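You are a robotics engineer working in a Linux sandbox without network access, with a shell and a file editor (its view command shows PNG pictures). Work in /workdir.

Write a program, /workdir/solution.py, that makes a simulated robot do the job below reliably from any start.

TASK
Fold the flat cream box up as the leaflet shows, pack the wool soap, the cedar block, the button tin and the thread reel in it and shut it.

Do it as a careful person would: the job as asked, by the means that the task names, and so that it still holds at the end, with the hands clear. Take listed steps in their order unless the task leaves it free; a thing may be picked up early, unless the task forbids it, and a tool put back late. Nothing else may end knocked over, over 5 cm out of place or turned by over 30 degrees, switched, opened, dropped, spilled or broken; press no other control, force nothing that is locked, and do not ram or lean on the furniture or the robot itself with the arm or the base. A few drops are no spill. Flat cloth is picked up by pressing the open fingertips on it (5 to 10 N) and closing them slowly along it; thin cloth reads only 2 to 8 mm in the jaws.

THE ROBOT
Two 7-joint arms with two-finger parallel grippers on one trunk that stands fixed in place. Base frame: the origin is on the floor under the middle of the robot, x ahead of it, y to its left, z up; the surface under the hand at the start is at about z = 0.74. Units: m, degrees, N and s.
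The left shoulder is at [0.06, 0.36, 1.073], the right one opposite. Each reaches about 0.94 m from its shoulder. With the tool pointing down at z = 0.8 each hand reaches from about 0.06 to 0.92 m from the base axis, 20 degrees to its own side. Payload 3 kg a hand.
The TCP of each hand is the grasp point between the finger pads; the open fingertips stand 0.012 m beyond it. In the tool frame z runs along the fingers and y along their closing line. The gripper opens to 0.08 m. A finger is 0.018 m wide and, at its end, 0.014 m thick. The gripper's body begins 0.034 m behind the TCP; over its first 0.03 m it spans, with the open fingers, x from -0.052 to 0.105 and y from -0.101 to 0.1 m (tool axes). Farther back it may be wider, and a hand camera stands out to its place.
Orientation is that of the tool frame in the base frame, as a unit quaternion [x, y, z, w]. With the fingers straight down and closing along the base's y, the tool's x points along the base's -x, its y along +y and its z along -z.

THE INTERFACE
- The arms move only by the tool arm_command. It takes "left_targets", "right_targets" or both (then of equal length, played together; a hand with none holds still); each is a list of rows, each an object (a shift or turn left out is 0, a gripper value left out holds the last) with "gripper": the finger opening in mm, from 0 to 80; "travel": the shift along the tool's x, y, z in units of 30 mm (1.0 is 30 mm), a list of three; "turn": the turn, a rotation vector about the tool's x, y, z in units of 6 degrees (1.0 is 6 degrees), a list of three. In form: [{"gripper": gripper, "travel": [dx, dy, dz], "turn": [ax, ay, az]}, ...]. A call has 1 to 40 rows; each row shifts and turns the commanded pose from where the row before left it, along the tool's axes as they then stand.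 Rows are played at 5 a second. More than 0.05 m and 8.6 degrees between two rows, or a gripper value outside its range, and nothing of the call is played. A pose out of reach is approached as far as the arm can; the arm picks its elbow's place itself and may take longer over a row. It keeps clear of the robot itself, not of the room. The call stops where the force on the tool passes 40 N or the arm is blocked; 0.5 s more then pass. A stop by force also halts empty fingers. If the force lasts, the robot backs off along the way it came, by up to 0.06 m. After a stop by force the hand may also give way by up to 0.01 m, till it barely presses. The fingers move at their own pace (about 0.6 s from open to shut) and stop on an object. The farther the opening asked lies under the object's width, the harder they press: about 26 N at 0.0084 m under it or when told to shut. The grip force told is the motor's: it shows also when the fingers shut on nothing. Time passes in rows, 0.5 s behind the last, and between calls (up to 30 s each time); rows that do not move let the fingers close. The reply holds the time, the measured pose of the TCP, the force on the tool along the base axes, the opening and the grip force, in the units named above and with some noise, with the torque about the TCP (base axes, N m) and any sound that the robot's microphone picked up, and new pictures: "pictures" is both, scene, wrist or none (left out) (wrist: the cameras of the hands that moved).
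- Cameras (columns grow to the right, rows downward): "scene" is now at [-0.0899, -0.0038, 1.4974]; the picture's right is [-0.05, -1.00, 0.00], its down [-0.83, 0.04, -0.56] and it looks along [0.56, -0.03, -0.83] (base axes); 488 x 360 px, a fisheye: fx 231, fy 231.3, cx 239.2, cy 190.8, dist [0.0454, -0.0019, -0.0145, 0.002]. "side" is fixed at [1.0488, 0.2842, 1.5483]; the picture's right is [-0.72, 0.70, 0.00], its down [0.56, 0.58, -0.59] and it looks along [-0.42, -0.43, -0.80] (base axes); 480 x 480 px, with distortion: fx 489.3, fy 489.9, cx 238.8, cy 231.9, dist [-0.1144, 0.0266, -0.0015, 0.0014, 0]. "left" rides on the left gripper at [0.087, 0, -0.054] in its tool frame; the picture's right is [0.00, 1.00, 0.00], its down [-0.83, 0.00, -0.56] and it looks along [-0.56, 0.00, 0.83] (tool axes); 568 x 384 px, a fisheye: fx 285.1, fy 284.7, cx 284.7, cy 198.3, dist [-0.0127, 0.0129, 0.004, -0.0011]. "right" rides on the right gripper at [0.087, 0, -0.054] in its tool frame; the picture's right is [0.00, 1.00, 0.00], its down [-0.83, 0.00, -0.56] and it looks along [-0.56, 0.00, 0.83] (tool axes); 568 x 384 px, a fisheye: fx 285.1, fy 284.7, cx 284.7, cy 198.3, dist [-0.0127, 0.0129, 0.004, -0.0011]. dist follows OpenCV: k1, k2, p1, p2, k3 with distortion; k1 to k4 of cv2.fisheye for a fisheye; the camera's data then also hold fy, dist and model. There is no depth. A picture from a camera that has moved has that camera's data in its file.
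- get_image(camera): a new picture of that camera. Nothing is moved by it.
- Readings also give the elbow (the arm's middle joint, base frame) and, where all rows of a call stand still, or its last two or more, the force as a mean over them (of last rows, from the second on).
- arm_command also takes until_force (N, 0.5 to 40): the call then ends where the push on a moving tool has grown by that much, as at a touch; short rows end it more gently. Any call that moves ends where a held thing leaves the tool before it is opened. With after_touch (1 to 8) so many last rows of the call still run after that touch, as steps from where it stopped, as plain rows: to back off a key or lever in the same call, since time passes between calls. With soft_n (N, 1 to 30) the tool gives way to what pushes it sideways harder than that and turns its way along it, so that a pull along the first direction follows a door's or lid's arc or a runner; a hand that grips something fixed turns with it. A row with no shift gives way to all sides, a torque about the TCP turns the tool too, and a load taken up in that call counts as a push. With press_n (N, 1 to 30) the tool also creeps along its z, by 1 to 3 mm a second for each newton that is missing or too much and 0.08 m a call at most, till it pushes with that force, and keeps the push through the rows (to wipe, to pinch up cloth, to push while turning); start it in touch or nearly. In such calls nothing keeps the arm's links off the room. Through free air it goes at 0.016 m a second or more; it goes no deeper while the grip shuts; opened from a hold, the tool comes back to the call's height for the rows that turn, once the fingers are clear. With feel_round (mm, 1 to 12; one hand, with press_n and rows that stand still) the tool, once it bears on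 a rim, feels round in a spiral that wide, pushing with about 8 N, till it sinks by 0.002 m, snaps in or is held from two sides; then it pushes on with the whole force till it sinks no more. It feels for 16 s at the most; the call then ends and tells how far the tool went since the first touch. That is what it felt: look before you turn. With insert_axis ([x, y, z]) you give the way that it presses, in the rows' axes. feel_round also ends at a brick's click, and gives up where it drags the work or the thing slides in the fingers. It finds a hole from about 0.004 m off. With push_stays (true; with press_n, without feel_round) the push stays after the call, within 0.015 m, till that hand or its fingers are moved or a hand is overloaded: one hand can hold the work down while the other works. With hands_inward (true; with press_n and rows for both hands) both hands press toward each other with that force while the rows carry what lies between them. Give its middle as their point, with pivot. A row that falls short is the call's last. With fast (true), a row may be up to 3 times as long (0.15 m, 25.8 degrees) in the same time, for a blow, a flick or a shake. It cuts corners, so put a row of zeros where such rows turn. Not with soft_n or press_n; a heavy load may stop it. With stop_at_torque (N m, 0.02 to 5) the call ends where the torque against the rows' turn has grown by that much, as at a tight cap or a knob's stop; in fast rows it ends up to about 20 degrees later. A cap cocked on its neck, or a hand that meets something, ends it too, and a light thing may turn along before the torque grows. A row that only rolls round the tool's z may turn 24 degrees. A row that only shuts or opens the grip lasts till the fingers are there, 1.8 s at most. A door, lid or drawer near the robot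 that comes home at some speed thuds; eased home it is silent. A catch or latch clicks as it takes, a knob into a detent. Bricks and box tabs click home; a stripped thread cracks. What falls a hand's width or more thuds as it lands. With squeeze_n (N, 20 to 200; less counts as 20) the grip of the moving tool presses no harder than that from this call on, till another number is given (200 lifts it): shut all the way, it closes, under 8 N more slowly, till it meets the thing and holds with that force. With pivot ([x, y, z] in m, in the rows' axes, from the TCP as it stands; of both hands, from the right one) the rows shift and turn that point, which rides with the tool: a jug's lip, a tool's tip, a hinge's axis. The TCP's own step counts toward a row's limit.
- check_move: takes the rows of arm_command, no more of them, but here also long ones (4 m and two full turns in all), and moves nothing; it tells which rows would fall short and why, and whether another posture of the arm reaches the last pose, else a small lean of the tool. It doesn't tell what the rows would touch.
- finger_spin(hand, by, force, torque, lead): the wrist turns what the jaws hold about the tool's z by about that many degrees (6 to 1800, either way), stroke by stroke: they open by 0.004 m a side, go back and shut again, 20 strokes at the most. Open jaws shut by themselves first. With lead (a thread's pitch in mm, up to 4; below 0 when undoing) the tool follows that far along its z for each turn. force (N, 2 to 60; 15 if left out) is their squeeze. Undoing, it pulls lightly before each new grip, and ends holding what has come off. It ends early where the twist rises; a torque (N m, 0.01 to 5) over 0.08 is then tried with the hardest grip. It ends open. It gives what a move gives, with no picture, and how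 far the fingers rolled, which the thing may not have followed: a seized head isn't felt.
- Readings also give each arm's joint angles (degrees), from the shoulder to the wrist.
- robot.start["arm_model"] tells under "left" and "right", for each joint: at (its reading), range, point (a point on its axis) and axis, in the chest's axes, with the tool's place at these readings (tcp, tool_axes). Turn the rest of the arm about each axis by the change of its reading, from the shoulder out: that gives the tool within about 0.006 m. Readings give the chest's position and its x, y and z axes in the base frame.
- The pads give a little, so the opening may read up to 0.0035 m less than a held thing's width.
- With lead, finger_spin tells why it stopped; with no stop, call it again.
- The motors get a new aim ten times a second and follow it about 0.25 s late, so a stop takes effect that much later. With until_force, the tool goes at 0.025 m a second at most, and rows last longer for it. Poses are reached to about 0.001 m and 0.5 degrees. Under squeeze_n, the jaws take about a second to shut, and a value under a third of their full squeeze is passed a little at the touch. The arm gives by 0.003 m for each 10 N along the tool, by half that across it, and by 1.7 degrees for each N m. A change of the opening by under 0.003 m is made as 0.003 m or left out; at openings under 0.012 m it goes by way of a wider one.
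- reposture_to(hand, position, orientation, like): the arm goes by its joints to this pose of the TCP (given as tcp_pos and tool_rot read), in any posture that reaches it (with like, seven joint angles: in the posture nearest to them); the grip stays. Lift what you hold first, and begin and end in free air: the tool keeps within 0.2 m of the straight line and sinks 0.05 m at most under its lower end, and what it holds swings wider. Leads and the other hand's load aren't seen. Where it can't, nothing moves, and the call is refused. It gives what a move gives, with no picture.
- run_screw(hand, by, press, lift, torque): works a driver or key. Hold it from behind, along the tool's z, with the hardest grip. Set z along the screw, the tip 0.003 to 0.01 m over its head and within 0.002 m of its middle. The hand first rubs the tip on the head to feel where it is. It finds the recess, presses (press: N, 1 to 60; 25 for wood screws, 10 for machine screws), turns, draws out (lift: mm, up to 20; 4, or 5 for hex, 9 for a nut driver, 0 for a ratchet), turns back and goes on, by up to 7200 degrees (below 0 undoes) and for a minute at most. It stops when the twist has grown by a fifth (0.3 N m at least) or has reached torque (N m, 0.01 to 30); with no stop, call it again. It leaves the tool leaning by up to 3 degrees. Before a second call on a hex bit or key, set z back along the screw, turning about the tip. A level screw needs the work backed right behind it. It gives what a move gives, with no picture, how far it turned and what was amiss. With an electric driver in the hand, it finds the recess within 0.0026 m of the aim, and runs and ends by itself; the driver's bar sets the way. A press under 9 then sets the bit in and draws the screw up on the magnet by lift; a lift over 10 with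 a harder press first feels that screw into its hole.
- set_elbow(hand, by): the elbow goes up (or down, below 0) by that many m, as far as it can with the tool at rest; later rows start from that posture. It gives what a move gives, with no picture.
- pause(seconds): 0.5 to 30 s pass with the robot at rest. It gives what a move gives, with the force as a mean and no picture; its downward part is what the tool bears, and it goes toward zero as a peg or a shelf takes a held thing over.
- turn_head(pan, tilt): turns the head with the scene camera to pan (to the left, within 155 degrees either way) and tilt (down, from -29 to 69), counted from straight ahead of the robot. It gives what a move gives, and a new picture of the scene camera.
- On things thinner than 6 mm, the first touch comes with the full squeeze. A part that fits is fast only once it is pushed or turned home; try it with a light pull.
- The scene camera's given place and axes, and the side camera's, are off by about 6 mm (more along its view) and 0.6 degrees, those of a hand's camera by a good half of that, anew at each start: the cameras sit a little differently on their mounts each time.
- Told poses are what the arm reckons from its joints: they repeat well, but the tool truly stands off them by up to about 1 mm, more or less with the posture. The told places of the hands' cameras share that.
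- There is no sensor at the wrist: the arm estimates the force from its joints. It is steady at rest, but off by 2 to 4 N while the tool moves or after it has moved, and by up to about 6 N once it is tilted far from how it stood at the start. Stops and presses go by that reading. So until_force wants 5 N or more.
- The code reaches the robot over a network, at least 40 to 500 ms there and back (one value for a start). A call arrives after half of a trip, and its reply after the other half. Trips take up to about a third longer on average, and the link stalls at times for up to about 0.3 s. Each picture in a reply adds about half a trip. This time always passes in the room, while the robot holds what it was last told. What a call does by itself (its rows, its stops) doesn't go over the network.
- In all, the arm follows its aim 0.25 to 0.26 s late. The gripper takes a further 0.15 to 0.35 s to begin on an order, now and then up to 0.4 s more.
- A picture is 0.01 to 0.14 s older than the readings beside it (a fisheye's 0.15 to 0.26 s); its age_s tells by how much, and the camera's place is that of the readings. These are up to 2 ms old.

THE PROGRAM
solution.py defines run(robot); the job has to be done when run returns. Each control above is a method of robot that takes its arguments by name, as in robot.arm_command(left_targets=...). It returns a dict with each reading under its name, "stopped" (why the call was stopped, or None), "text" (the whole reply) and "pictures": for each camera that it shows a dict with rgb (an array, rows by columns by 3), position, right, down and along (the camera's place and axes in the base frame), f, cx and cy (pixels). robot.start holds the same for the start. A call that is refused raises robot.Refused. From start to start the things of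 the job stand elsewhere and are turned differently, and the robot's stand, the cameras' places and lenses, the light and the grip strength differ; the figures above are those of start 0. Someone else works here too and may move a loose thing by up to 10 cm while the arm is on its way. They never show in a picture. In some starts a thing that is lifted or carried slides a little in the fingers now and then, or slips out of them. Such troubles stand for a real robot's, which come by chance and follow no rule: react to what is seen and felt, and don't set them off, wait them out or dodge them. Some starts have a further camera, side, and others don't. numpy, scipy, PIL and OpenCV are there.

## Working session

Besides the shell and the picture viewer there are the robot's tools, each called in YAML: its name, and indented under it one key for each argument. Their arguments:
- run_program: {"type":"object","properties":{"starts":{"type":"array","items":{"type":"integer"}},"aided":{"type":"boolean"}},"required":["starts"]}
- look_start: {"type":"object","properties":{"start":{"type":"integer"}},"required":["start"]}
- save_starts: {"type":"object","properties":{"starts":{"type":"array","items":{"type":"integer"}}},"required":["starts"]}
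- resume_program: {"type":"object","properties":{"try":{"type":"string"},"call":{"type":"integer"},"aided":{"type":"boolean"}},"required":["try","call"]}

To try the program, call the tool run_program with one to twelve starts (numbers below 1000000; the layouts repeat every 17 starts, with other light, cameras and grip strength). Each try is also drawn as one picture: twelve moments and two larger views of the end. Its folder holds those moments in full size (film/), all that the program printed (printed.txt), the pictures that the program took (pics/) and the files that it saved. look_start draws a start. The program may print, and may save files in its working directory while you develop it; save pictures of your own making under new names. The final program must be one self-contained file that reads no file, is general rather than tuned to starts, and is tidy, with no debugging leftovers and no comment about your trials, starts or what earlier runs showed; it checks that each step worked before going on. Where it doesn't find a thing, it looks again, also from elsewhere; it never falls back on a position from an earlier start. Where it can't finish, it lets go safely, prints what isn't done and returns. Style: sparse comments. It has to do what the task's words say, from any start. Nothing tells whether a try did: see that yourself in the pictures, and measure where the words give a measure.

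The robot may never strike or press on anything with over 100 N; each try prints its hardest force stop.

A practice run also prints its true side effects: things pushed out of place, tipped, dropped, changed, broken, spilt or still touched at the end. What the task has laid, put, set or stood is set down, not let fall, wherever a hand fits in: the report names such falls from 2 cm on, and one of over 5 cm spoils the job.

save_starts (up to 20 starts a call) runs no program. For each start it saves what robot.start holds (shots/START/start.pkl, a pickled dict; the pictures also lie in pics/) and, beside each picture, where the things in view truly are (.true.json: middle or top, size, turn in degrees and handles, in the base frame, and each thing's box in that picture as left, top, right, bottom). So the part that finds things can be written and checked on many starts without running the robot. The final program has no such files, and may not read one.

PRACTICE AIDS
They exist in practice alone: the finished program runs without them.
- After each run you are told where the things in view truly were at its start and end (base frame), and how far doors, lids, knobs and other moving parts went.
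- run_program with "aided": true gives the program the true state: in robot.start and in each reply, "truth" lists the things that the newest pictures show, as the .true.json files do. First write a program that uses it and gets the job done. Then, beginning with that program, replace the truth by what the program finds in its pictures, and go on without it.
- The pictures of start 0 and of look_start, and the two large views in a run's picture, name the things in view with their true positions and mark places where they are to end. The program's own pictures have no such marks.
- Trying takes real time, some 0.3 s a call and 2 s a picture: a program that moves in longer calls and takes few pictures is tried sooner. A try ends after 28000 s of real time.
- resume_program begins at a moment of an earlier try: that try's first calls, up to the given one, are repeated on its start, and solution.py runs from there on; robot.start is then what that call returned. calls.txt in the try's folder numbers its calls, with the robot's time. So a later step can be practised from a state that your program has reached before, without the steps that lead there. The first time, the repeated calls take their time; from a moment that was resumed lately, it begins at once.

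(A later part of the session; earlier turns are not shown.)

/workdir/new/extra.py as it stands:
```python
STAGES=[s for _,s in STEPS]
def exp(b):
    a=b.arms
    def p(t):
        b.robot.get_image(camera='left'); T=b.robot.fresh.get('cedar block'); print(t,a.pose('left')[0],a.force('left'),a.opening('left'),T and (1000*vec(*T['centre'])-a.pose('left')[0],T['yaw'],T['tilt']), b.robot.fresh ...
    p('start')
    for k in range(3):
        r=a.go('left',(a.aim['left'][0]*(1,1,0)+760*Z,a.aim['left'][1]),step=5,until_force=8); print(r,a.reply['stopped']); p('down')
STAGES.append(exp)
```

```bash
cd /workdir/new && echo 'STAGES=[s for _,s in STEPS]' > extra.py && cat p4_find.py p8_shut.py dbg.py
```

```text
# ---------------------------------------------------------------- finding things

CELL = 4.0
GRID = np.stack(np.meshgrid(np.arange(200, 1050, CELL), np.arange(-620, 480, CELL), [0], indexing='ij'), -1)[:, :, 0]


def cell_of(points):
    return np.round((np.asarray(points)[..., :2] - GRID[0, 0, :2]) / CELL).astype(int)


def paint(polygons, shape=GRID.shape[:2], origin=GRID[0, 0, :2]):
    mask = np.zeros(shape, np.uint8)
    for corners in polygons:
        cv2.fillConvexPoly(mask, cv2.convexHull(np.round((corners[:, :2] - origin) / CELL * 8).astype(np.int32)[:, ::-1]), 1, shift=3)
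    return mask


def cast(eye, points, height):
    return eye + (points - eye) * (eye[2] - height) / (eye[2] - points[:, 2:])


def distance_from(mask):
    return CELL * cv2.distanceTransform(1 - mask.astype(np.uint8), cv2.DIST_L2, 5)


def from_above(view, height, solids=()):
    """The picture laid on a level plane, and where it is to be trusted."""
    points = GRID + height * Z
    return view.read(view.project(points)), view.sees_map(points, solids)


def warmth(tones):
    return tones[..., 1] - 0.5 * tones[..., 2]


def box_guesses(view, box, yaws, reach=330):
    """Poses of the box at which its outline best parts pale card from warm wood."""
    height = box.origin[2]
    tones, seen = from_above(view, height)
    middle = seen & (np.abs(GRID[..., :2] - box.origin[:2]).max(-1) < 230)
    wood = np.percentile(warmth(tones)[middle], 70)
    warm = np.where(seen, np.clip((warmth(tones) - wood) / 0.12 + 0.5, -0.5, 0.5), 0).astype(np.float32)
    rated = []
    for yaw in yaws:
        turned = box.but(turn=yaw - box.yaw)
        centre = turned.world(55 * Y)
        inside = paint([cast(view.eye, corners, height) - centre for corners in turned.corners()], (121, 121), -60 * CELL)
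        ring = (distance_from(inside) < 14) & (inside == 0)
        rim = (distance_from(1 - inside) < 14) & (inside > 0)
        score = cv2.filter2D(warm, -1, (ring / ring.sum() - rim / rim.sum()).astype(np.float32))
        score[np.abs(GRID[..., :2] - centre[:2]).max(-1) > reach] = -1
        k = np.unravel_index(score.argmax(), score.shape)
        rated.append((score[k], turned.but(GRID[k] + height * Z - centre)))
    guesses = []
    for _, guess in sorted(rated, key=lambda pair: -pair[0]):
        if all(abs(wrap(guess.yaw - other.yaw)) > 20 for other in guesses):
            guesses.append(guess)
    return guesses[:3]


def wood_tone(view, box):
    tones, seen = from_above(view, box.origin[2], solids=box.solids())
    gap = distance_from(paint(box.corners()))
    tones = tones[seen & (gap > 8) & (gap < 90)]
    if len(tones) < 50:
        return None
    return np.median(tones[warmth(tones) > np.percentile(warmth(tones), 40)], 0)


class Table:
    """The bare part of the table: its near edge, its left edge and the foot of the leaflet."""

    def __init__(self, view, box, covered):
        self.height = box.origin[2]
        tones, seen = from_above(view, self.height)
        off = cv2.blur(tones, (2, 2)) - wood_tone(view, box)
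        wood = (warmth(off) > -0.085) & (warmth(off) < 0.15) & (off[..., 0] > -1)
        bare = cv2.morphologyEx((wood | covered).astype(np.uint8), cv2.MORPH_OPEN, np.ones((3, 3)))
        labels = cv2.connectedComponents(bare, connectivity=4)[1]
        bare = labels == labels[tuple(cell_of(box.origin))]
        bare = cv2.morphologyEx(bare.astype(np.uint8), cv2.MORPH_CLOSE, np.ones((3, 3))) > 0
        xs, ys = GRID[:, 0, 0], GRID[0, :, 1]
        beside = (ys > box.origin[1] - 200) & (ys < box.origin[1] + 50)
        self.near = np.median(xs[bare[:, beside].argmax(0)])
        rows = (xs > self.near + 30) & (xs < 950)
        self.left = np.percentile(ys[::-1][bare[rows, ::-1].argmax(1)], 30)
        rows = (xs > self.near + 140) & (xs < self.near + 470)
        stops = ~bare[rows] & (ys < self.left - 350)
        x, y = xs[rows], ys[::-1][stops[:, ::-1].argmax(1)]
        i, j = np.triu_indices(len(x), 15)
        self.slope = np.median((y[j] - y[i]) / (x[j] - x[i]))
        self.offset = np.median(y - self.slope * x)
        on_top = (GRID[..., 0] > self.near + 12) & (GRID[..., 1] < self.left - 12)
        self.free = distance_from(on_top & ~bare)
        self.top = on_top & (GRID[..., 1] > self.foot(GRID[..., 0]))

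    def foot(self, x):
        return self.offset + self.slope * x

    def leaflet_gap(self, points):
        """Distance in front of the leaflet, which leans away from its foot."""
        rise = np.clip(points[:, 2] - self.height, 0, None)
        return np.maximum(0.8 * (points[:, 1] - self.foot(points[:, 0]) + 0.7 * rise), rise - 270)


class Thing:
    """One of the things to pack; its colour is rated against the wood, and a share of its top lacks it."""

    def __init__(self, name, size, is_round, plain, slot, colour):
        self.name, self.size, self.round, self.plain, self.colour = name, vec(*size), is_round, plain, colour
        self.slot, self.place, self.yaw = vec(*slot, CARD), None, 0.0
        self.sure = 0.16 if plain == 1 else 0.42
        self.snags = []

    @property
    def radius(self):
        return self.size[0] / 2 if self.round else np.linalg.norm(self.size[:2]) / 2

    def rate(self, tones):
        return self.colour(tones[..., 1], tones[..., 2])

    def level(self, height, yaw, share=1):
        ring = cs(np.arange(0, 360, 18)).T if self.round else vec((1, -1), (-1, -1), (-1, 2 * share - 1), (1, 2 * share - 1))
        return np.c_[ring * self.size[:2] / 2, np.full(len(ring), height)] @ rot(Z, yaw).T

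    def corners(self, yaw):
        return np.vstack([self.level(0, yaw), self.level(self.size[2], yaw)])

    def solid(self):
        sides = cs(self.yaw + np.arange(0, 360, 45 if self.round else 90)).T
        normals = np.vstack([np.c_[sides, np.zeros(len(sides))], Z])
        return normals, ((self.corners(self.yaw) + self.place) @ normals.T).max(0)

    def template(self, eye, yaw, cell):
        """Its coloured part less its surroundings, and its plain part, as cast from the eye on the level of its middle."""
        def shadow(points):
            fine = paint([cast(eye, points, self.size[2] / 2) * 3 * CELL / cell], (3 * n, 3 * n), -CELL * (3 * n - 1) / 2)
            return fine.reshape(n, 3, n, 3).mean((1, 3))

        n = 2 * int(64 / cell) + 1
        whole = shadow(self.corners(yaw))
        coloured = whole * (1 - shadow(self.level(self.size[2], yaw, self.plain))) if self.plain else whole
        around = cv2.dilate(whole, cv2.getStructuringElement(cv2.MORPH_ELLIPSE, (2 * int(7 / cell) + 1,) * 2)) - coloured
        parts = coloured / (coloured.sum() + 1) - around / around.sum(), (whole - coloured) / whole.sum()
        return np.float32(parts), coloured.sum() * cell ** 2

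    def match(self, views, near, reach, cell, yaws, solids=()):
        """The best place and yaw within reach of near, and how well the best view bears them out."""
        steps = cell * np.arange(-int(reach / cell) - int(64 / cell), int(reach / cell) + int(64 / cell) + 1)
        points = near + np.stack(np.meshgrid(steps, steps, self.size[2] / 2, indexing='ij'), -1)[:, :, 0]
        scores, hints, weights = [], [], []
        for view in views:
            tones = view.read(view.project(points))
            glare = ramp(tones[..., 0], 5.3, 5.45)
            seen = view.sees_map(points, solids)
            rating = np.float32((np.maximum(self.rate(tones - view.wood), glare / 2) - 0.5) * seen)
            pale = np.float32(ramp(-warmth(tones - view.wood), 0.04, 0.16) * seen * (not self.round))
            templates = [self.template(view.eye - near, yaw, cell) for yaw in yaws]
            scores.append([cv2.matchTemplate(rating, parts[0], cv2.TM_CCORR) for parts, _ in templates])
            hints.append([cv2.matchTemplate(pale, parts[1], cv2.TM_CCORR) for parts, _ in templates])
            weights.append(templates[0][1] * (view.eye - near)[2] / np.linalg.norm(view.eye - near) ** 3)
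        total = np.tensordot(weights, scores + 0.6 * np.array(hints), 1)
        k, i, j = np.unravel_index(total.argmax(), total.shape)
        return near + cell * (vec(i, j, 0) - int(reach / cell) * (X + Y)), yaws[k], max(score[k][i, j] for score in scores)

    def fit(self, views, near, reach, solids=()):
        turns = [0] if self.round else np.arange(0, 360 if self.plain else 180, 15)
        place, yaw, _ = self.match(views, near, reach, 3, turns, solids)
        return self.match(views, place, 6, 1, [0] if self.round else yaw + np.arange(-14, 15, 2), solids)

    def search(self, views, height, allowed, solids=()):
        """Tries the spots of the table that show most of its colour."""
        total, seen_by = 0, 0.01
        for view in views:
            tones, seen = from_above(view, height + self.size[2] / 2, solids=solids)
            rating = self.rate(tones - view.wood) * seen
            total = total + cv2.blur(rating, (7, 7)) - 1.3 * cv2.blur(rating, (31, 31))
            seen_by = seen_by + seen
        total, found = total / seen_by * allowed, []
        for _ in range(4):
            near = GRID[np.unravel_index(total.argmax(), total.shape)] + height * Z
            total[np.linalg.norm(GRID[..., :2] - near[:2], axis=2) < 45] = 0
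            found.append(self.fit(views, near, 27, solids))
        return max(found, key=lambda guess: guess[2])


def ramp(value, low, high):
    return np.clip((value - low) / (high - low), 0, 1)


def make_things():
    return [Thing('wool soap', (56, 36, 19), False, 0.33, (36, -9),
                  lambda red, blue: ramp(-red, 0.19, 0.28) * ramp(blue, 0.13, 0.22)),
            Thing('cedar block', (55, 32, 18), False, 0, (-36, -12),
                  lambda red, blue: ramp(red, 0.12, 0.22) * ramp(-red, -0.6, -0.48) * ramp(blue + 0.4 * red, -0.08, -0.02)),
            Thing('button tin', (42, 42, 18), True, 0, (-31, 33),
                  lambda red, blue: ramp(-red, 0.15, 0.25) * ramp(-red - blue, 0.15, 0.3)),
            Thing('thread reel', (32, 32, 21), True, 1, (32, 35),
                  lambda red, blue: ramp(red, 0.35, 0.6) * ramp(blue, -0.2, -0.1))]




# ---------------------------------------------------------------- packing and shutting

def lid_point(back, lid, along_lid, flap=None, along_flap=0):
    """(y, z) of a point on the outer face of the lid, or of its flap."""
    point = vec(BACK_Y, CARD / 2) + 39.8 * cs(back) + along_lid * cs(back + lid)
    if flap is None:
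        return point + CARD / 2 * cs(back + lid - 90)
    return point + along_flap * cs(back + lid + flap) + CARD / 2 * cs(back + lid + flap - 90)


class Lid:
    """The back hand works the lid while the front hand holds the box down by its rim."""

    OPENING, TILT = 60, 30
    OVER = ((5, 105), (15, 100), (25, 95), (35, 88), (45, 80), (54, 74))

    def __init__(self, bench):
        self.bench, self.arms, self.box = bench, bench.arms, bench.box
        self.hand, self.holder = bench.back, bench.front
        self.R = upright(toward_robot(self.box))
        self.rim = self.box.pose(vec(0, -66.5, 42), lean(-Y, 40) @ upright(-Y), vec(8.5, 0, TIP))

    def hold(self):
        come_down(self.bench, self.holder, self.rim, 70)
        self.arms.go(self.holder, self.arms.loaded(self.holder, self.rim, 20 * Z), step=4)
        if self.arms.force(self.holder)[2] < 11:
            raise Failed('the rim is not under the fingers')

    def on_flap(self, angle, out=0, height=14):
        tilt = np.interp(angle, [0, 25, 90], [15, 12, -32])
        point = vec(BACK_Y, CARD / 2) + 161.5 * cs(angle) + height * cs(90 - tilt) + out * cs(-tilt)
        return self.box.pose(vec(0, *point), lean(Y, tilt) @ self.R)

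    def raise_back(self):
        """Swings the lid up by its flap and holds it there till the back wall's crease has set."""
        arms, h, start = self.arms, self.hand, max(self.box.angles['back wall'], 0)
        self.hold()
        come_down(self.bench, h, self.on_flap(start, 6, 24), 44)
        arms.go(h, self.on_flap(start, 6, 16), self.on_flap(start) + (24,), self.on_flap(start) + (0,), step=12)
        arms.go(h, *map(self.on_flap, np.linspace(start, 70, 18)))
        top = 70
        with contextlib.suppress(OutOfReach):
            while top < 90:
                arms.go(h, self.on_flap(top + 4))
                top += 4
        arms.wait(8)
        arms.go(h, *map(self.on_flap, range(top - 4, 47, -4)))
        arms.go(h, self.on_flap(50), grip=50)
        arms.go(h, self.on_flap(50, 0, 70), step=15)

    def behind(self, point, opening, inner=False):
        """The back hand with the outer or inner edge of its forward fingertip at (y, z)."""
        corner = outer_corner(self.R, -Y, opening - 2 * FINGER * inner)
        return self.box.pose(vec(0, *point), lean(Y, self.TILT) @ self.R, corner) + (opening,)

    def astride(self, lid, back=68):
        """One finger holds the back wall upright, and the other bears on the lid."""
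        inner = 90 - lid <= self.TILT
        y = back - (self.OPENING + FINGER * (not inner)) * cs(self.TILT)[0]
        c, s = cs(90 - lid)
        return self.behind((y, 41.3 + (CARD / 2 + (BACK_Y - y) * s) / c), self.OPENING, inner)

    def before(self, point, tilt=26):
        return self.box.pose(vec(0, *point), lean(-Y, tilt) @ upright(-Y), vec(-8.5, 0, TIP))

    def tuck(self, lid, flap, along, ahead):
        return self.before(lid_point(90, lid, 121, flap, along) + (ahead, 0))

    def bring_over(self):
        arms, h, back, lid = self.arms, self.hand, self.box.angles['back wall'], self.box.angles['lid']
        self.hold()
        if lid < 60:
            arms.go(h, up(self.behind(lid_point(back, lid, 215), 0), 30), self.behind(lid_point(back - 7, lid, 175), 0))
            along = np.interp(lid, *zip(*self.OVER))
            arms.go(h, *[self.behind(lid_point(angle, lid, along), 0) for angle in np.linspace(back - 7, 85, 6)], step=20)
            arms.go(h, *[self.behind(lid_point(90, max(angle, lid), min(along, radius)), self.OPENING)
                         for angle, radius in self.OVER], step=12)
        else:
            come_down(self.bench, h, self.astride(lid - 4, 76), self.OPENING)
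        arms.go(h, self.astride(max(lid, 58), 71), self.astride(max(lid, 63), 70), step=5)
        if arms.force(self.holder)[2] < 11:
            raise Failed('the box slid from under the fingers')

    def tuck_in(self):
        """The front hand keeps the flap bent while the lid comes down, till its tip is inside the box."""
        arms, h, holder = self.arms, self.hand, self.holder
        start = max(60, self.box.angles['lid'] - 3)
        along = np.interp(start, [60, 77, 80], [18, 14, 11])
        arms.go(holder, up(self.rim, 2), self.before((-85, 58), 40), self.before((-90, 220 - 2 * start), 28), step=12)
        arms.go(holder, *[self.tuck(start, flap, along, ahead)
                          for flap, ahead in ((40, 0), (55, 0), (70, 0), (85, 1), (95, 2), (100, 3.5))], step=6)
        for lid, lead, along in ((65, 2.5, 17), (70, 3, 16), (74, 3.5, 15), (77, 4, 14), (80, 4.5, 11)):
            if lid > start:
                arms.play({h: line(arms.aim[h], self.astride(lid + lead), 1.5),
                           holder: line(arms.aim[holder], self.tuck(lid, 100, along, 4), 3)})
        arms.go(holder, self.before((-60, 54)), self.before((-85, 62), 30), step=4)

    def press(self):
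        arms, h = self.arms, self.hand
        arms.go(h, self.astride(88), self.astride(93), step=2)
        arms.wait(10)
        arms.go(h, self.astride(90, 71), self.astride(80, 74), step=2)
        arms.go(h, up(arms.aim[h], 80), step=8)


def raise_back_wall(bench):
    persist(bench, 'raising the back wall', 40, {'back wall': (0, 93), 'flap': (36, 60)},
            lambda angles: angles['back wall'] > 30, lambda count: Lid(bench).raise_back(), 4)


def is_packed(box, thing):
    x, y, _ = box.local(thing.corners(thing.yaw) + thing.place).T
    return np.abs(x).max() < 71 and -48 < y.min() and y.max() < 59


def pack_thing(bench, thing):
    box = bench.box
    x, y, _ = box.axes.T
    cameras = {bench.front: [-y], bench.back: []} if thing.round else dict.fromkeys(HANDS, (x, -x))
    plan = plan_carry(bench, thing, [box.world(thing.slot)], cameras)
    if plan:
        return carry(bench, thing, *plan)
    beside = box.world((np.sign(box.local(thing.place)[0]) * 150, -70, 0))
    blocked = distance_from(paint(box.corners() + [zone(box, 125, -100, 250)]))
    blocked[np.linalg.norm(GRID[..., :2] - thing.place[:2], axis=2) < 30] = 0
    set_aside(bench, thing, blocked, beside)


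def pack(bench):
    for _ in range(20):
        left = [thing for thing in bench.things if not is_packed(bench.box, thing)]
        if not left:
            return
        attempt(bench, 'packing the ' + left[0].name, pack_thing, bench, left[0])
        views = bench.look(40, {'back wall': (21, 54)})
        for thing in bench.things:
            if is_packed(bench.box, thing):
                sight(bench, thing, views, 30)
    raise Failed('the %s is not in the box' % left[0].name)


def shut(bench):
    def action(count):
        lid = Lid(bench)
        lid.bring_over()
        if bench.box.angles['back wall'] + bench.box.angles['lid'] < 171:
            lid.tuck_in()
        lid.press()

    persist(bench, 'shutting the lid', 40, {'back wall': (0, 93), 'lid': (0, 96)},
            lambda angles: angles['back wall'] > 82 and angles['back wall'] + angles['lid'] > 177, action, 4)


# ---------------------------------------------------------------- the job

STEPS = (('finding the box and the things', Bench.survey), ('laying the blank out', arrange),
         ('the side walls', fold_sides), ('the ears', fold_ears), ('the front wall', fold_front),
         ("the lid's wings", fold_wings), ("the lid's flap", fold_flap), ('the back wall', raise_back_wall),
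         ('packing', pack), ('shutting the lid', shut))


def run(robot):
    bench = Bench(robot)
    for done, (_, step) in enumerate(STEPS):
        try:
            step(bench)
        except (Failed, robot.Refused) as trouble:
            print('Stopped: %s. Not done: %s.' % (trouble, ', '.join(name for name, _ in STEPS[done:])))
            break
    try:
        bench.fly(IDLE)
    except (Failed, robot.Refused) as trouble:
        print('The hands could not be drawn back: %s' % trouble)
import pickle, builtins, time, traceback, base64, os
np.set_printoptions(precision=1, suppress=True, linewidth=200)
def print(*a):
    with open('log.txt','a') as f: builtins.print(*a,file=f)
class Spy:
    def __init__(s,r): s.r=r; s.start=r.start; s.Refused=r.Refused; s.n=0; s.T={}; s.clock=0; s.fresh={}
    def __getattr__(s,k):
        def f(**a):
            rep=getattr(s.r,k)(**a); s.n+=1; s.clock=rep.get('clock',s.clock)
            if k!='get_image' and k!='check_move': s.fresh={}
            for t in rep.get('truth') or []: s.T[t['name']]=t; s.fresh[t['name']]=t
            if rep.get('stopped') and ('until_force' not in a or 'held' in rep['stopped']): print('   STOP',s.n,rep['stopped'][:110])
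            for l in rep['text'].split('\n'):
                if 'out of reach' in l or l.startswith('heard'): print('   NOTE',s.n,l[:160])
            return rep
        return f
def short(n): return n.replace('right ','R').replace('left ','L').replace('front ear','fe').replace('back ear','be').replace(' wall','')
def tname(n): return n[15:].replace('lid wing','wing').replace('lid flap','flap').replace('wall top','rim')
def state(b):
    d=dict(model=b.arms.model,focus=b.focus,fixes=b.fixes,woods=b.woods,box=vars(b.box),table=b.table and {k:(np.minimum(v,255).astype(np.uint8) if k=='free' else v) for k,v in vars(b.table).items()},things=[(t.place,t.yaw) for t in b.things])
    return d
def restore(b,d):
    b.fixes,b.woods=d['fixes'],d['woods']; b.box=Box(**d['box']); b.table=Table.__new__(Table); vars(b.table).update(d['table'])
    for t,(p,y) in zip(b.things,d['things']): t.place,t.yaw=p,y
def mark(b,tag):
    print('##',tag,'call',b.robot.n,'t',b.robot.clock,*(['table near %.0f left %.0f foot %.0f'%(b.table.near,b.table.left,b.table.foot(600))] if tag=='survey' else [])); pickle.dump(state(b),open('state_%d.pkl'%b.robot.n,'wb'))
_look=Bench.look; _measure=Bench.measure
def measure(s,views,guess,creases):
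    box=_measure(s,views,guess,creases); T=s.robot.fresh; t=T.get('flat cream box')
    pickle.dump(dict(views=[(v.camera,v.picture) for v in views],hands=[s.arms.pose(h)+(s.arms.opening(h),) for h in HANDS],state=state(s),creases=creases,truth=T),open('look_%03d.pkl'%s.robot.n,'wb'))
    msg='  look %d ag=%.2f at %s %.1f'%(s.robot.n,agreement(views,box,s.solids()),box.origin,box.yaw)
    A={tname(n):t['now'] for n,t in T.items() if 'now' in t}
    if t: msg+=' err %s %.1f'%(box.origin[:2]-1000*vec(*t['centre'][:2]),wrap(box.yaw-t['yaw']))
    for n,a in box.angles.items():
        if n in creases or abs(a-A.get(n,a))>3.5: msg+=' %s=%.0f'%(short(n),a)+('(%.0f)'%A[n] if n in A else '')
    print(msg); return box
Bench.measure=measure
_carry=carry
def carry(bench,thing,goal,grasp,route):
    p=thing.place.copy(); _carry(bench,thing,goal,grasp,route); t=bench.robot.fresh.get(thing.name)
    print('  carry',bench.robot.n,thing.name,grasp.hand,'turn',grasp.turn,'tilt',grasp.tilt,'lift %.0f'%(route[0][0][2]-740),len(route),p[:2],'->',goal[:2],'off',(thing.place-goal)[:2],'err',t and ((thing.place-1000*vec(*t['centre']))[:2],round(wrap(thing.yaw-t['yaw'],180)*(not thing.round)),t['tilt']))

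def drive(robot,stages,saved=None,n=0,first=None,last=None):
    r=Spy(robot)
    if saved:
        import zlib
        d=pickle.loads(zlib.decompress(base64.b64decode(saved))); r.n=n; r.start=dict(r.pause(seconds=0.5),arm_model=d['model'])
    b=BENCH[0]=Bench(r)
    if saved: restore(b,d); b.focus=d['focus']
    names=[f.__name__ for f in stages]
    try:
        for f in stages[names.index(first) if first else 0:names.index(last)+1 if last else None]:
            f(b); mark(b,f.__name__)
        if not last: b.fly(IDLE); print('ALL DONE')
    except Exception: print(traceback.format_exc().split("\n")[-2], [f.name for f in traceback.extract_tb(__import__("sys").exc_info()[2])])
    return b
_play=Arms.play; SPLIT=[0]; BENCH=[None]; PICS=[None]
def trace(a,paths,tag=''):
    b=BENCH[0]; import sys; f=sys._getframe(2); names=[]
    while f and len(names)<2:
        if f.f_code.co_name not in ('go','both','play','<dictcomp>','<listcomp>'): names.append(f.f_code.co_name)
        f=f.f_back
    s='%d %.0f %s '%(a.robot.n,a.robot.clock,'<'.join(names))
    for h in HANDS:
        p,R=a.pose(h); F=a.force(h)@b.box.axes
        if h in paths: s+=' %s%s lag%s F%s g%.0f'%(h[0].upper(),b.box.local(p+R[:,2]*12),a.lag(h)@b.box.axes,F.round(),a.opening(h))
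        elif np.linalg.norm(F)>8: s+=' %s F%s'%(h[0],F.round())
        if np.linalg.norm(F)>9 and p[2]>850: print('   AIRFORCE',a.robot.n,names,h,p,a.force(h),a.reply[h+'_elbow'])
    s+=' e%.0f'%(1000*a.reply['right_elbow'][1])
    if PICS[0]:
        for c in PICS[0]: a.robot.get_image(camera=c)
        T=a.robot.fresh; t=T.get('flat cream box')
        if t: s+=' | %s %.0f'%(b.box.local(1000*vec(*t['centre']))[:2],wrap(t['yaw']-b.box.yaw))
        s+=' '+' '.join('%s=%.0f'%(short(tname(n)),t['now']) for n,t in sorted(T.items()) if 'now' in t and abs(t['now']-b.box.angles[tname(n)])>2.5)
    with open('trace.txt','a') as f: builtins.print(re.sub(r'\.(?=[ \]])','',re.sub(r'(?<=[ \[]) +','',s)).replace('-0 ','0 '),file=f)
def play(a,paths,carrying=False,**o):
    n=max(map(len,paths.values())); k=SPLIT[0] if SPLIT[0] and 'until_force' not in o and min(p[-1][0][2] for p in paths.values())<830 else n
    paths={h:p+[p[-1][:2]]*(n-len(p)) for h,p in paths.items()}
    for i in range(0,n,k):
        try: r=_play(a,{h:p[i:i+k] for h,p in paths.items()},carrying,**o)
        finally: trace(a,paths)
    return r
Arms.play=play
```

```bash
cd /workdir/new && cat p2_model.py p3_eyes.py; cat sm; cat lg; cat ed.py
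```

```text
# ---------------------------------------------------------------- the box

CARD = 3.0
SIDE_X, SIDE_HEIGHT, EAR_Y = 81.4, 38.1, 63.2
FRONT_Y, FRONT_HEIGHT, RIM_WIDTH, INNER_HEIGHT = -66.6, 38.9, 6.9, 37.1
BACK_Y, BACK_HEIGHT, LID_LENGTH, FLAP_HEIGHT = 66.6, 39.0, 122.9, 30.7
WING_X, WING_HEIGHT = 76.9, 30.1
LID_Y = BACK_Y + BACK_HEIGHT
FLAP_Y = LID_Y + LID_LENGTH
RIM_Y = FRONT_Y - FRONT_HEIGHT
INNER_Y = RIM_Y - RIM_WIDTH
SIDES = {1: 'right', -1: 'left'}
TRAY = {'front wall': 89.3, 'rim': 82, 'inner wall': 97, 'right front ear': 89.5, 'left front ear': 89.5}


class Panel:
    """A convex piece of the flat blank, hinged to its parent at a distance along out."""

    def __init__(self, name, parent, out, distance, outline):
        self.name, self.parent, self.out = name, parent, out
        self.hinge, self.axis = distance * out + CARD / 2 * Z, np.cross(out, Z)
        corners = np.c_[np.array(outline, float), np.zeros(len(outline))]
        self.corners = corners if np.cross(corners[1] - corners[0], corners[2] - corners[1])[2] > 0 else corners[::-1]
        self.edges = list(zip(self.corners, np.roll(self.corners, -1, 0)))
        self.normals = np.array([unit(np.cross(b - a, Z)) for a, b in self.edges] + [Z, -Z])
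        self.limits = np.r_[(self.normals[:-2] * self.corners).sum(1), CARD, 0]

    def joins(self, point):
        return abs((point - self.hinge) @ self.out) < 0.01 and (self.normals @ point < self.limits + 1).all()


def make_panels():
    def whole(*half):
        return list(half) + [(-x, y) for x, y in half[::-1]]

    panels = [Panel('floor', None, Y, 0, whole((SIDE_X, FRONT_Y), (SIDE_X, BACK_Y))),
              Panel('front wall', 'floor', -Y, -FRONT_Y, whole((82.3, FRONT_Y), (82.3, RIM_Y))),
              Panel('rim', 'front wall', -Y, -RIM_Y, whole((78.3, RIM_Y), (78.3, INNER_Y))),
              Panel('inner wall', 'rim', -Y, -INNER_Y, whole((78.3, INNER_Y), (75, INNER_Y - INNER_HEIGHT))),
              Panel('back wall', 'floor', Y, BACK_Y, whole((81, BACK_Y), (81, LID_Y))),
              Panel('lid', 'back wall', Y, LID_Y, whole((WING_X, LID_Y), (WING_X, FLAP_Y))),
              Panel('flap', 'lid', Y, FLAP_Y, whole((71.7, FLAP_Y), (60, FLAP_Y + FLAP_HEIGHT)))]
    top, tip, edge = SIDE_X + SIDE_HEIGHT, WING_X + WING_HEIGHT, INNER_Y - INNER_HEIGHT
    for s, side in SIDES.items():
        panels.append(Panel(side + ' tab', 'inner wall', -Y, -edge,
                            vec((26.5, edge), (28.5, edge - 3), (60, edge - 3), (62, edge)) * (s, 1)))
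        panels.append(Panel(side + ' side', 'floor', s * X, SIDE_X,
                            vec((SIDE_X, -EAR_Y), (top, -EAR_Y), (top, EAR_Y), (SIDE_X, EAR_Y)) * (s, 1)))
        for e, end, y in ((1, ' back', 110.7), (-1, ' front', 113.8)):
            panels.append(Panel(side + end + ' ear', side + ' side', e * Y, EAR_Y,
                                vec((84, EAR_Y), (117.5, EAR_Y), (117.5, y - 20), (107.5, y), (84, y)) * (s, e)))
        panels.append(Panel(side + ' wing', 'lid', s * X, WING_X,
                            vec((WING_X, 112), (90, 117.5), (100, 129.5), (tip, 146), (tip, 210.5), (WING_X, 222)) * (s, 1)))
    return panels


PANELS = make_panels()
NAMES = [panel.name for panel in PANELS]


def edge_samples():
    """Rows of point, direction out of the panel, face normal, panel number, and whether it is a crease."""
    rows = []
    for k, panel in enumerate(PANELS[1:], 1):
        for (a, b), out in zip(panel.edges, panel.normals):
            crease = panel.joins((a + b) / 2)
            n = int(np.linalg.norm(b - a) / 5)
            for t in (np.arange(n) + 1) / (n + 1):
                point = a + t * (b - a)
                if any(child.parent == panel.name and child.joins(point) for child in PANELS):
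                    continue
                rows.append(np.r_[point + 1.4 * crease * out, out, -Z, k, crease])
                if not crease:
                    rows.append(np.r_[point + CARD * Z, out, Z, k, 0])
    return np.array(rows)


def carries(parent, name):
    return name is not None and (name == parent or carries(parent, PANELS[NAMES.index(name)].parent))


EDGES = edge_samples()
EDGE_PANEL = EDGES[:, 9].astype(int)
CARRIED = {name: np.array([carries(name, other) for other in NAMES]) for name in NAMES}


class Box:
    """Where the box stands and how far each crease is folded."""

    def __init__(self, origin, yaw, angles=None):
        self.origin, self.yaw = vec(*origin), yaw
        self.angles = dict(angles or dict.fromkeys(NAMES[1:], 0.0))

    def but(self, shift=0, turn=0, angles=()):
        return Box(self.origin + shift, self.yaw + turn, {**self.angles, **dict(angles)})

    @property
    def axes(self):
        return rot(Z, self.yaw)

    def world(self, points):
        return self.origin + np.asarray(points, float) @ self.axes.T

    def local(self, points):
        return (points - self.origin) @ self.axes

    def pose(self, point, R, tool_point=TIP * Z):
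        """The tool's pose with a point of it at a place, all given in the box frame."""
        return self.world(point - R @ tool_point), self.axes @ R

    def frames(self):
        frames = {'floor': (self.axes, self.origin)}
        for panel in PANELS[1:]:
            (R, t), S = frames[panel.parent], rot(panel.axis, self.angles[panel.name])
            frames[panel.name] = R @ S, t + R @ (panel.hinge - S @ panel.hinge)
        return [frames[name] for name in NAMES]

    def corners(self):
        return [panel.corners @ R.T + t for panel, (R, t) in zip(PANELS, self.frames())]

    def solids(self):
        return [(panel.normals @ R.T, panel.limits + panel.normals @ R.T @ t - 0.6)
                for panel, (R, t) in zip(PANELS, self.frames())]

    def edges(self):
        R, t = (np.array(part)[EDGE_PANEL] for part in zip(*self.frames()))
        point, out, face = (np.einsum('nij,nj->ni', R, EDGES[:, k:k + 3]) for k in (0, 3, 6))
        return point + t, out, face


# ---------------------------------------------------------------- pictures

def hidden(eye, points, solids):
    """Which points lie behind one of the convex solids, each given by its faces' normals and limits."""
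    covered = np.zeros(len(points), bool)
    for normals, limits in solids:
        rate, room = (eye - points) @ normals.T, limits - points @ normals.T
        t = room / np.where(np.abs(rate) < 1e-9, 1e-9, rate)
        enter, leave = np.where(rate < 0, t, 0).max(1), np.where(rate < 0, 1, t).min(1)
        covered |= np.maximum(enter, 0) < np.minimum(leave, 1)
    return covered


class View:
    """A picture; fix is its camera's mounting error (shift and turn), wood the table's tone as that camera sees it."""

    def __init__(self, camera, picture, hands, fix, wood):
        self.camera, self.picture, self.fix, self.wood = camera, picture, fix, wood
        self.told = vec(picture['right'], picture['down'], picture['along'])
        smooth = cv2.GaussianBlur(picture['rgb'].astype(np.float32), (0, 0), 0.7)
        red, green, blue = np.log(smooth + 6).transpose(2, 0, 1)
        self.tones = np.dstack([(red + 2 * green + blue) / 4, red - green, blue - green]).astype(np.float32)
        self.lit = cv2.erode((cv2.blur(smooth.max(2), (3, 3)) > 5).astype(np.float32), np.ones((7, 7)), borderValue=0)
        self.hands = []
        for p, R, opening in hands:
            blocks = hand_blocks(opening)
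            for block in blocks[:-2] if np.linalg.norm(p + R @ CAMERA_PLACE - self.eye) < 20 else blocks:
                normals = np.vstack([R.T, -R.T])
                self.hands.append((normals, np.r_[block[:, 1], -block[:, 0]] + normals @ p + 3))

    @property
    def eye(self):
        return 1000 * vec(*self.picture['position']) + self.fix[:3] @ self.told

    def project(self, points):
        c, k = self.picture, self.picture['dist']
        axes = cv2.Rodrigues(np.radians(self.fix[3:]))[0].T @ self.told
        x, y, z = np.moveaxis((points - self.eye) @ axes.T, -1, 0)
        r = np.hypot(x, y) + 1e-9
        t = np.arctan2(r, z)
        scale = t * (1 + np.polyval(np.r_[k[3::-1], 0], np.minimum(t, 1.5) ** 2)) / r
        return np.stack([c['cx'] + c['f'] * x * scale, c['cy'] + c['fy'] * y * scale], -1)

    def read(self, pixels, image=None):
        image = self.tones if image is None else image
        flat = pixels.reshape(-1, 2).astype(np.float32)
        grid = np.vstack([flat, np.zeros((1024 - len(flat) % 1024, 2), np.float32)]).reshape(-1, 1024, 2)
        values = cv2.remap(image, grid, None, cv2.INTER_LINEAR)
        return values.reshape((-1,) + image.shape[2:])[:len(flat)].reshape(pixels.shape[:-1] + image.shape[2:])

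    def sees(self, points, solids=()):
        return (self.read(self.project(points), self.lit) > 0.9) & ~hidden(self.eye, points, self.hands + list(solids))

    def sees_map(self, points, solids=()):
        coarse = points[::3, ::3]
        seen = self.sees(coarse.reshape(-1, 3), solids).reshape(coarse.shape[:2]).astype(np.uint8)
        return cv2.erode(seen, np.ones((2, 2))).repeat(3, 0).repeat(3, 1)[:len(points), :points.shape[1]] > 0

    def slopes(self, pixels, normals, reach):
        """Changes of tone per pixel along each normal, every half pixel out to reach."""
        along = np.arange(-reach - 0.5, reach + 0.6, 0.5)[:, None, None] * normals[:, None, None]
        across = vec(-2, -1, 0, 1, 2)[:, None] * (normals[:, ::-1] * (1, -1))[:, None, None]
        tones = self.read(pixels[:, None, None] + along + across).mean(2)
        return tones[:, 2:] - tones[:, :-2]


class Outline:
    """The box's edges that a view should show, and how strongly it shows an edge near each."""

    def __init__(self, view, box, reach, solids=(), only=None):
        points, out, face = box.edges()
        toward = view.eye - points
        distance = np.linalg.norm(toward, axis=1)
        face_on, cut_on = (face * toward).sum(1) / distance, (out * toward).sum(1) / distance
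        cut_width = CARD * cut_on * view.picture['f'] / distance
        crease = EDGES[:, 10] > 0
        folded = vec(0, *[box.angles[name] for name in NAMES[1:]])[EDGE_PANEL] > 40
        on_face = face_on > 0.08
        raised = points[:, 2] > box.origin[2] + 5
        keep = np.where(crease, folded & (on_face | (cut_on > 0.08)), on_face | (cut_width > 1.5) & raised)
        keep &= True if only is None else only[EDGE_PANEL]
        keep[keep] = view.sees(points[keep], box.solids() + list(solids))
        self.points, self.panel = points[keep], EDGE_PANEL[keep]
        out, face, on_face, cut_width, crease = (part[keep] for part in (out, face, on_face, cut_width, crease))

        pixels = view.project(self.points)
        J = np.stack([view.project(self.points + axis) - pixels for axis in (X, Y, Z)], 2)
        normals = np.einsum('nij,nj->ni', J, np.cross(out, face))[:, ::-1] * (1, -1)
        away = np.einsum('nij,nj->ni', J, np.where(on_face[:, None], out, face))
        normals *= (np.sign((normals * away).sum(1)) / (np.linalg.norm(normals, axis=1) + 1e-9))[:, None]
        self.gradient = np.einsum('ni,nij->nj', normals, J)

        light, red, blue = np.moveaxis(view.slopes(pixels, normals, reach), -1, 0)
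        darker = np.where(crease, 0, np.where(on_face, 1 * (cut_width > 0.7), -1))[:, None]
        light = np.where(darker == 0, 0.7 * light, np.maximum(-darker * light, 0))
        warmer = np.maximum(red - 0.5 * blue, 0) * (darker >= 0)
        self.strength = np.hypot(light, 2.2 * warmer)
        self.offsets = np.arange(-reach, reach + 0.1, 0.5)

    def nearest(self, spread):
        """Offset in pixels and weight of the likeliest edge at each point."""
        s, rows = self.strength, np.arange(len(self.strength))
        peaks = (s[:, 1:-1] >= s[:, :-2]) & (s[:, 1:-1] > s[:, 2:])
        rating = peaks * np.tanh(s[:, 1:-1] / 0.12) * np.exp(-0.5 * (self.offsets[1:-1] / spread) ** 2)
        k = rating.argmax(1) + 1
        before, top, after = s[rows, k - 1], s[rows, k], s[rows, k + 1]
        offset = self.offsets[k] + 0.25 * (after - before) / np.maximum(2 * top - before - after, 1e-6)
        return offset, top ** 4 / (top ** 4 + 0.045 ** 4) * (rating.max(1) > 0)

    def agreement(self, spread=1.2):
        offset, weight = self.nearest(spread)
        return weight * np.exp(-0.5 * (offset / spread) ** 2)


def fit_box(views, box, doubt, spreads=(5, 4, 3, 2, 1.5, 1, 1), solids=()):
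    """Fits the box to the views' edges; doubt names what may change, and by about how much."""
    keys, fixes = list(doubt), {view.camera: view.fix for view in views}
    sigma, moved = vec(*doubt.values()), vec(*[fixes[key[0]][key[1]] if key[0] in fixes else 0 for key in keys])
    for spread in spreads:
        A, b = np.diag(sigma ** -2), -moved / sigma ** 2
        frames = dict(zip(NAMES, box.frames()))
        for view in views:
            outline = Outline(view, box, int(2 * spread) + 1, solids)
            P, columns = outline.points, []
            for key in keys:
                if key in NAMES:
                    (R, t), panel = frames[key], PANELS[NAMES.index(key)]
                    motion = np.radians(np.cross(R @ panel.axis, P - t - R @ panel.hinge)) * CARRIED[key][outline.panel, None]
                elif key == 'yaw':
                    motion = np.radians(np.cross(Z, P - box.origin))
                elif key in ('x', 'y', 'z'):
                    motion = np.eye(3)['xyz'.index(key)]
                else:
                    axis = -view.told[key[1] % 3] * (key[0] == view.camera)
                    motion = axis if key[1] < 3 else np.radians(np.cross(axis, P - view.eye))
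                columns.append((outline.gradient * motion).sum(1))
            J = np.array(columns).T
            offset, weight = outline.nearest(spread)
            weight = 0.5 * weight / (1 + (offset / (0.8 * spread)) ** 2) ** 2 / spread
            A, b = A + J.T @ (weight[:, None] * J), b + J.T @ (weight * offset)
        step = np.linalg.solve(A, b)
        moved += step
        change = dict(zip(keys, step))
        box = box.but(vec(*[change.get(k, 0) for k in 'xyz']), change.get('yaw', 0),
                      {name: box.angles[name] + change[name] for name in keys if name in NAMES})
        for camera, fix in fixes.items():
            fix += [change.get((camera, k), 0) for k in range(6)]
    return box


def agreement(views, box, solids=()):
    values = np.concatenate([Outline(view, box, 3, solids).agreement() for view in views])
    return values.sum() / (len(values) + 5)


def scan_crease(views, box, name, angles, solids=()):
    """The box with one crease at the angle where the most of what it carries meets an edge."""
    def support(guess):
        outlines = [Outline(view, guess, 4, solids, CARRIED[name]) for view in views]
        return sum((outline.agreement(1.8) - 0.4).sum() for outline in outlines)

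    return max((box.but(angles={name: angle}) for angle in angles), key=support)


#!/usr/bin/env python3
import sys,glob,os,re
n=int(sys.argv[1]) if len(sys.argv)>1 else 1
for d in sorted(sorted(glob.glob('/workdir/runs/*'),key=os.path.getmtime)[-n:]):
    print('===',d.split('/')[-1]); cur=[]; 
    if not os.path.exists(d+'/log.txt'): print(open(d+'/printed.txt').read()[-1500:]); continue
    for l in open(d+'/log.txt'):
        l=l.strip()
        m=re.match(r'look (\d+) ag=(\S+) at \[.*?\] \S+(?: err \[(.*?)\] (\S+))?(.*)',l)
        if m:
            e=[float(x) for x in (m[3] or '0').split()]; s=re.sub(r' [RL][bf]e=-\S+','',m[5]); s=re.sub(r'(-?\d+)\((-?\d+)\)',lambda k:k[1] if abs(int(k[1])-int(k[2]))<4 else k[0],s); s=re.sub(r' (rim|inner)=-?\d\b(?!\()','',s)
            if float(m[2])<0.6: s+=' ag'+m[2]
            if max(map(abs,e))>2.6: s+=' ERR%s'%e
            if s: cur.append(m[1]+s)
        elif l.startswith('carry'):
            m=re.match(r'carry (\d+) \w+ (\w+) (.)\w+ turn (\S+) tilt (\S+) lift (\S+) \d (.*) -> (.*) off (.*) err (.*)',l); 
            f=lambda s:','.join('%.0f'%float(x) for x in re.findall(r'-?\d+\.?\d*',s))
            cur.append(f'{m[1]} {m[2]} {m[3]}{m[4]}/{m[5]}/{m[6]} {f(m[7])} off {f(m[9])} e {f(m[10])}')
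        elif l.startswith('##'): w=l.split(); print(' ',w[1],w[3],' '.join(w[7:]),'|','; '.join(cur)); cur=[]
        elif 'held thing' in l and l.startswith('STOP'): cur.append('H'+l.split()[1])
        elif ': stopped in row' not in l: cur.append(l.replace('heard: ','').replace('the force on the tool passed its limit at','').split('(the read')[0][:130])
    print('  ','; '.join(cur[:14]+cur[14:][-8:]))
os.system('date +%T')
#!/bin/bash
# lg [n runs] [grep]
cd /workdir; for d in $(ls -dt runs/*|head -${1:-1}|tac); do echo "=== $d"; grep -E "${2:-.}" $d/log.txt | cut -c1-${3:-200}; done; date +%T
def sub(f,a,b):
    import glob
    f=glob.glob('/workdir/new/'+f+'*.py')[0]
    s=open(f).read(); assert s.count(a)==1,(f,a,s.count(a)); open(f,'w').write(s.replace(a,b))
```

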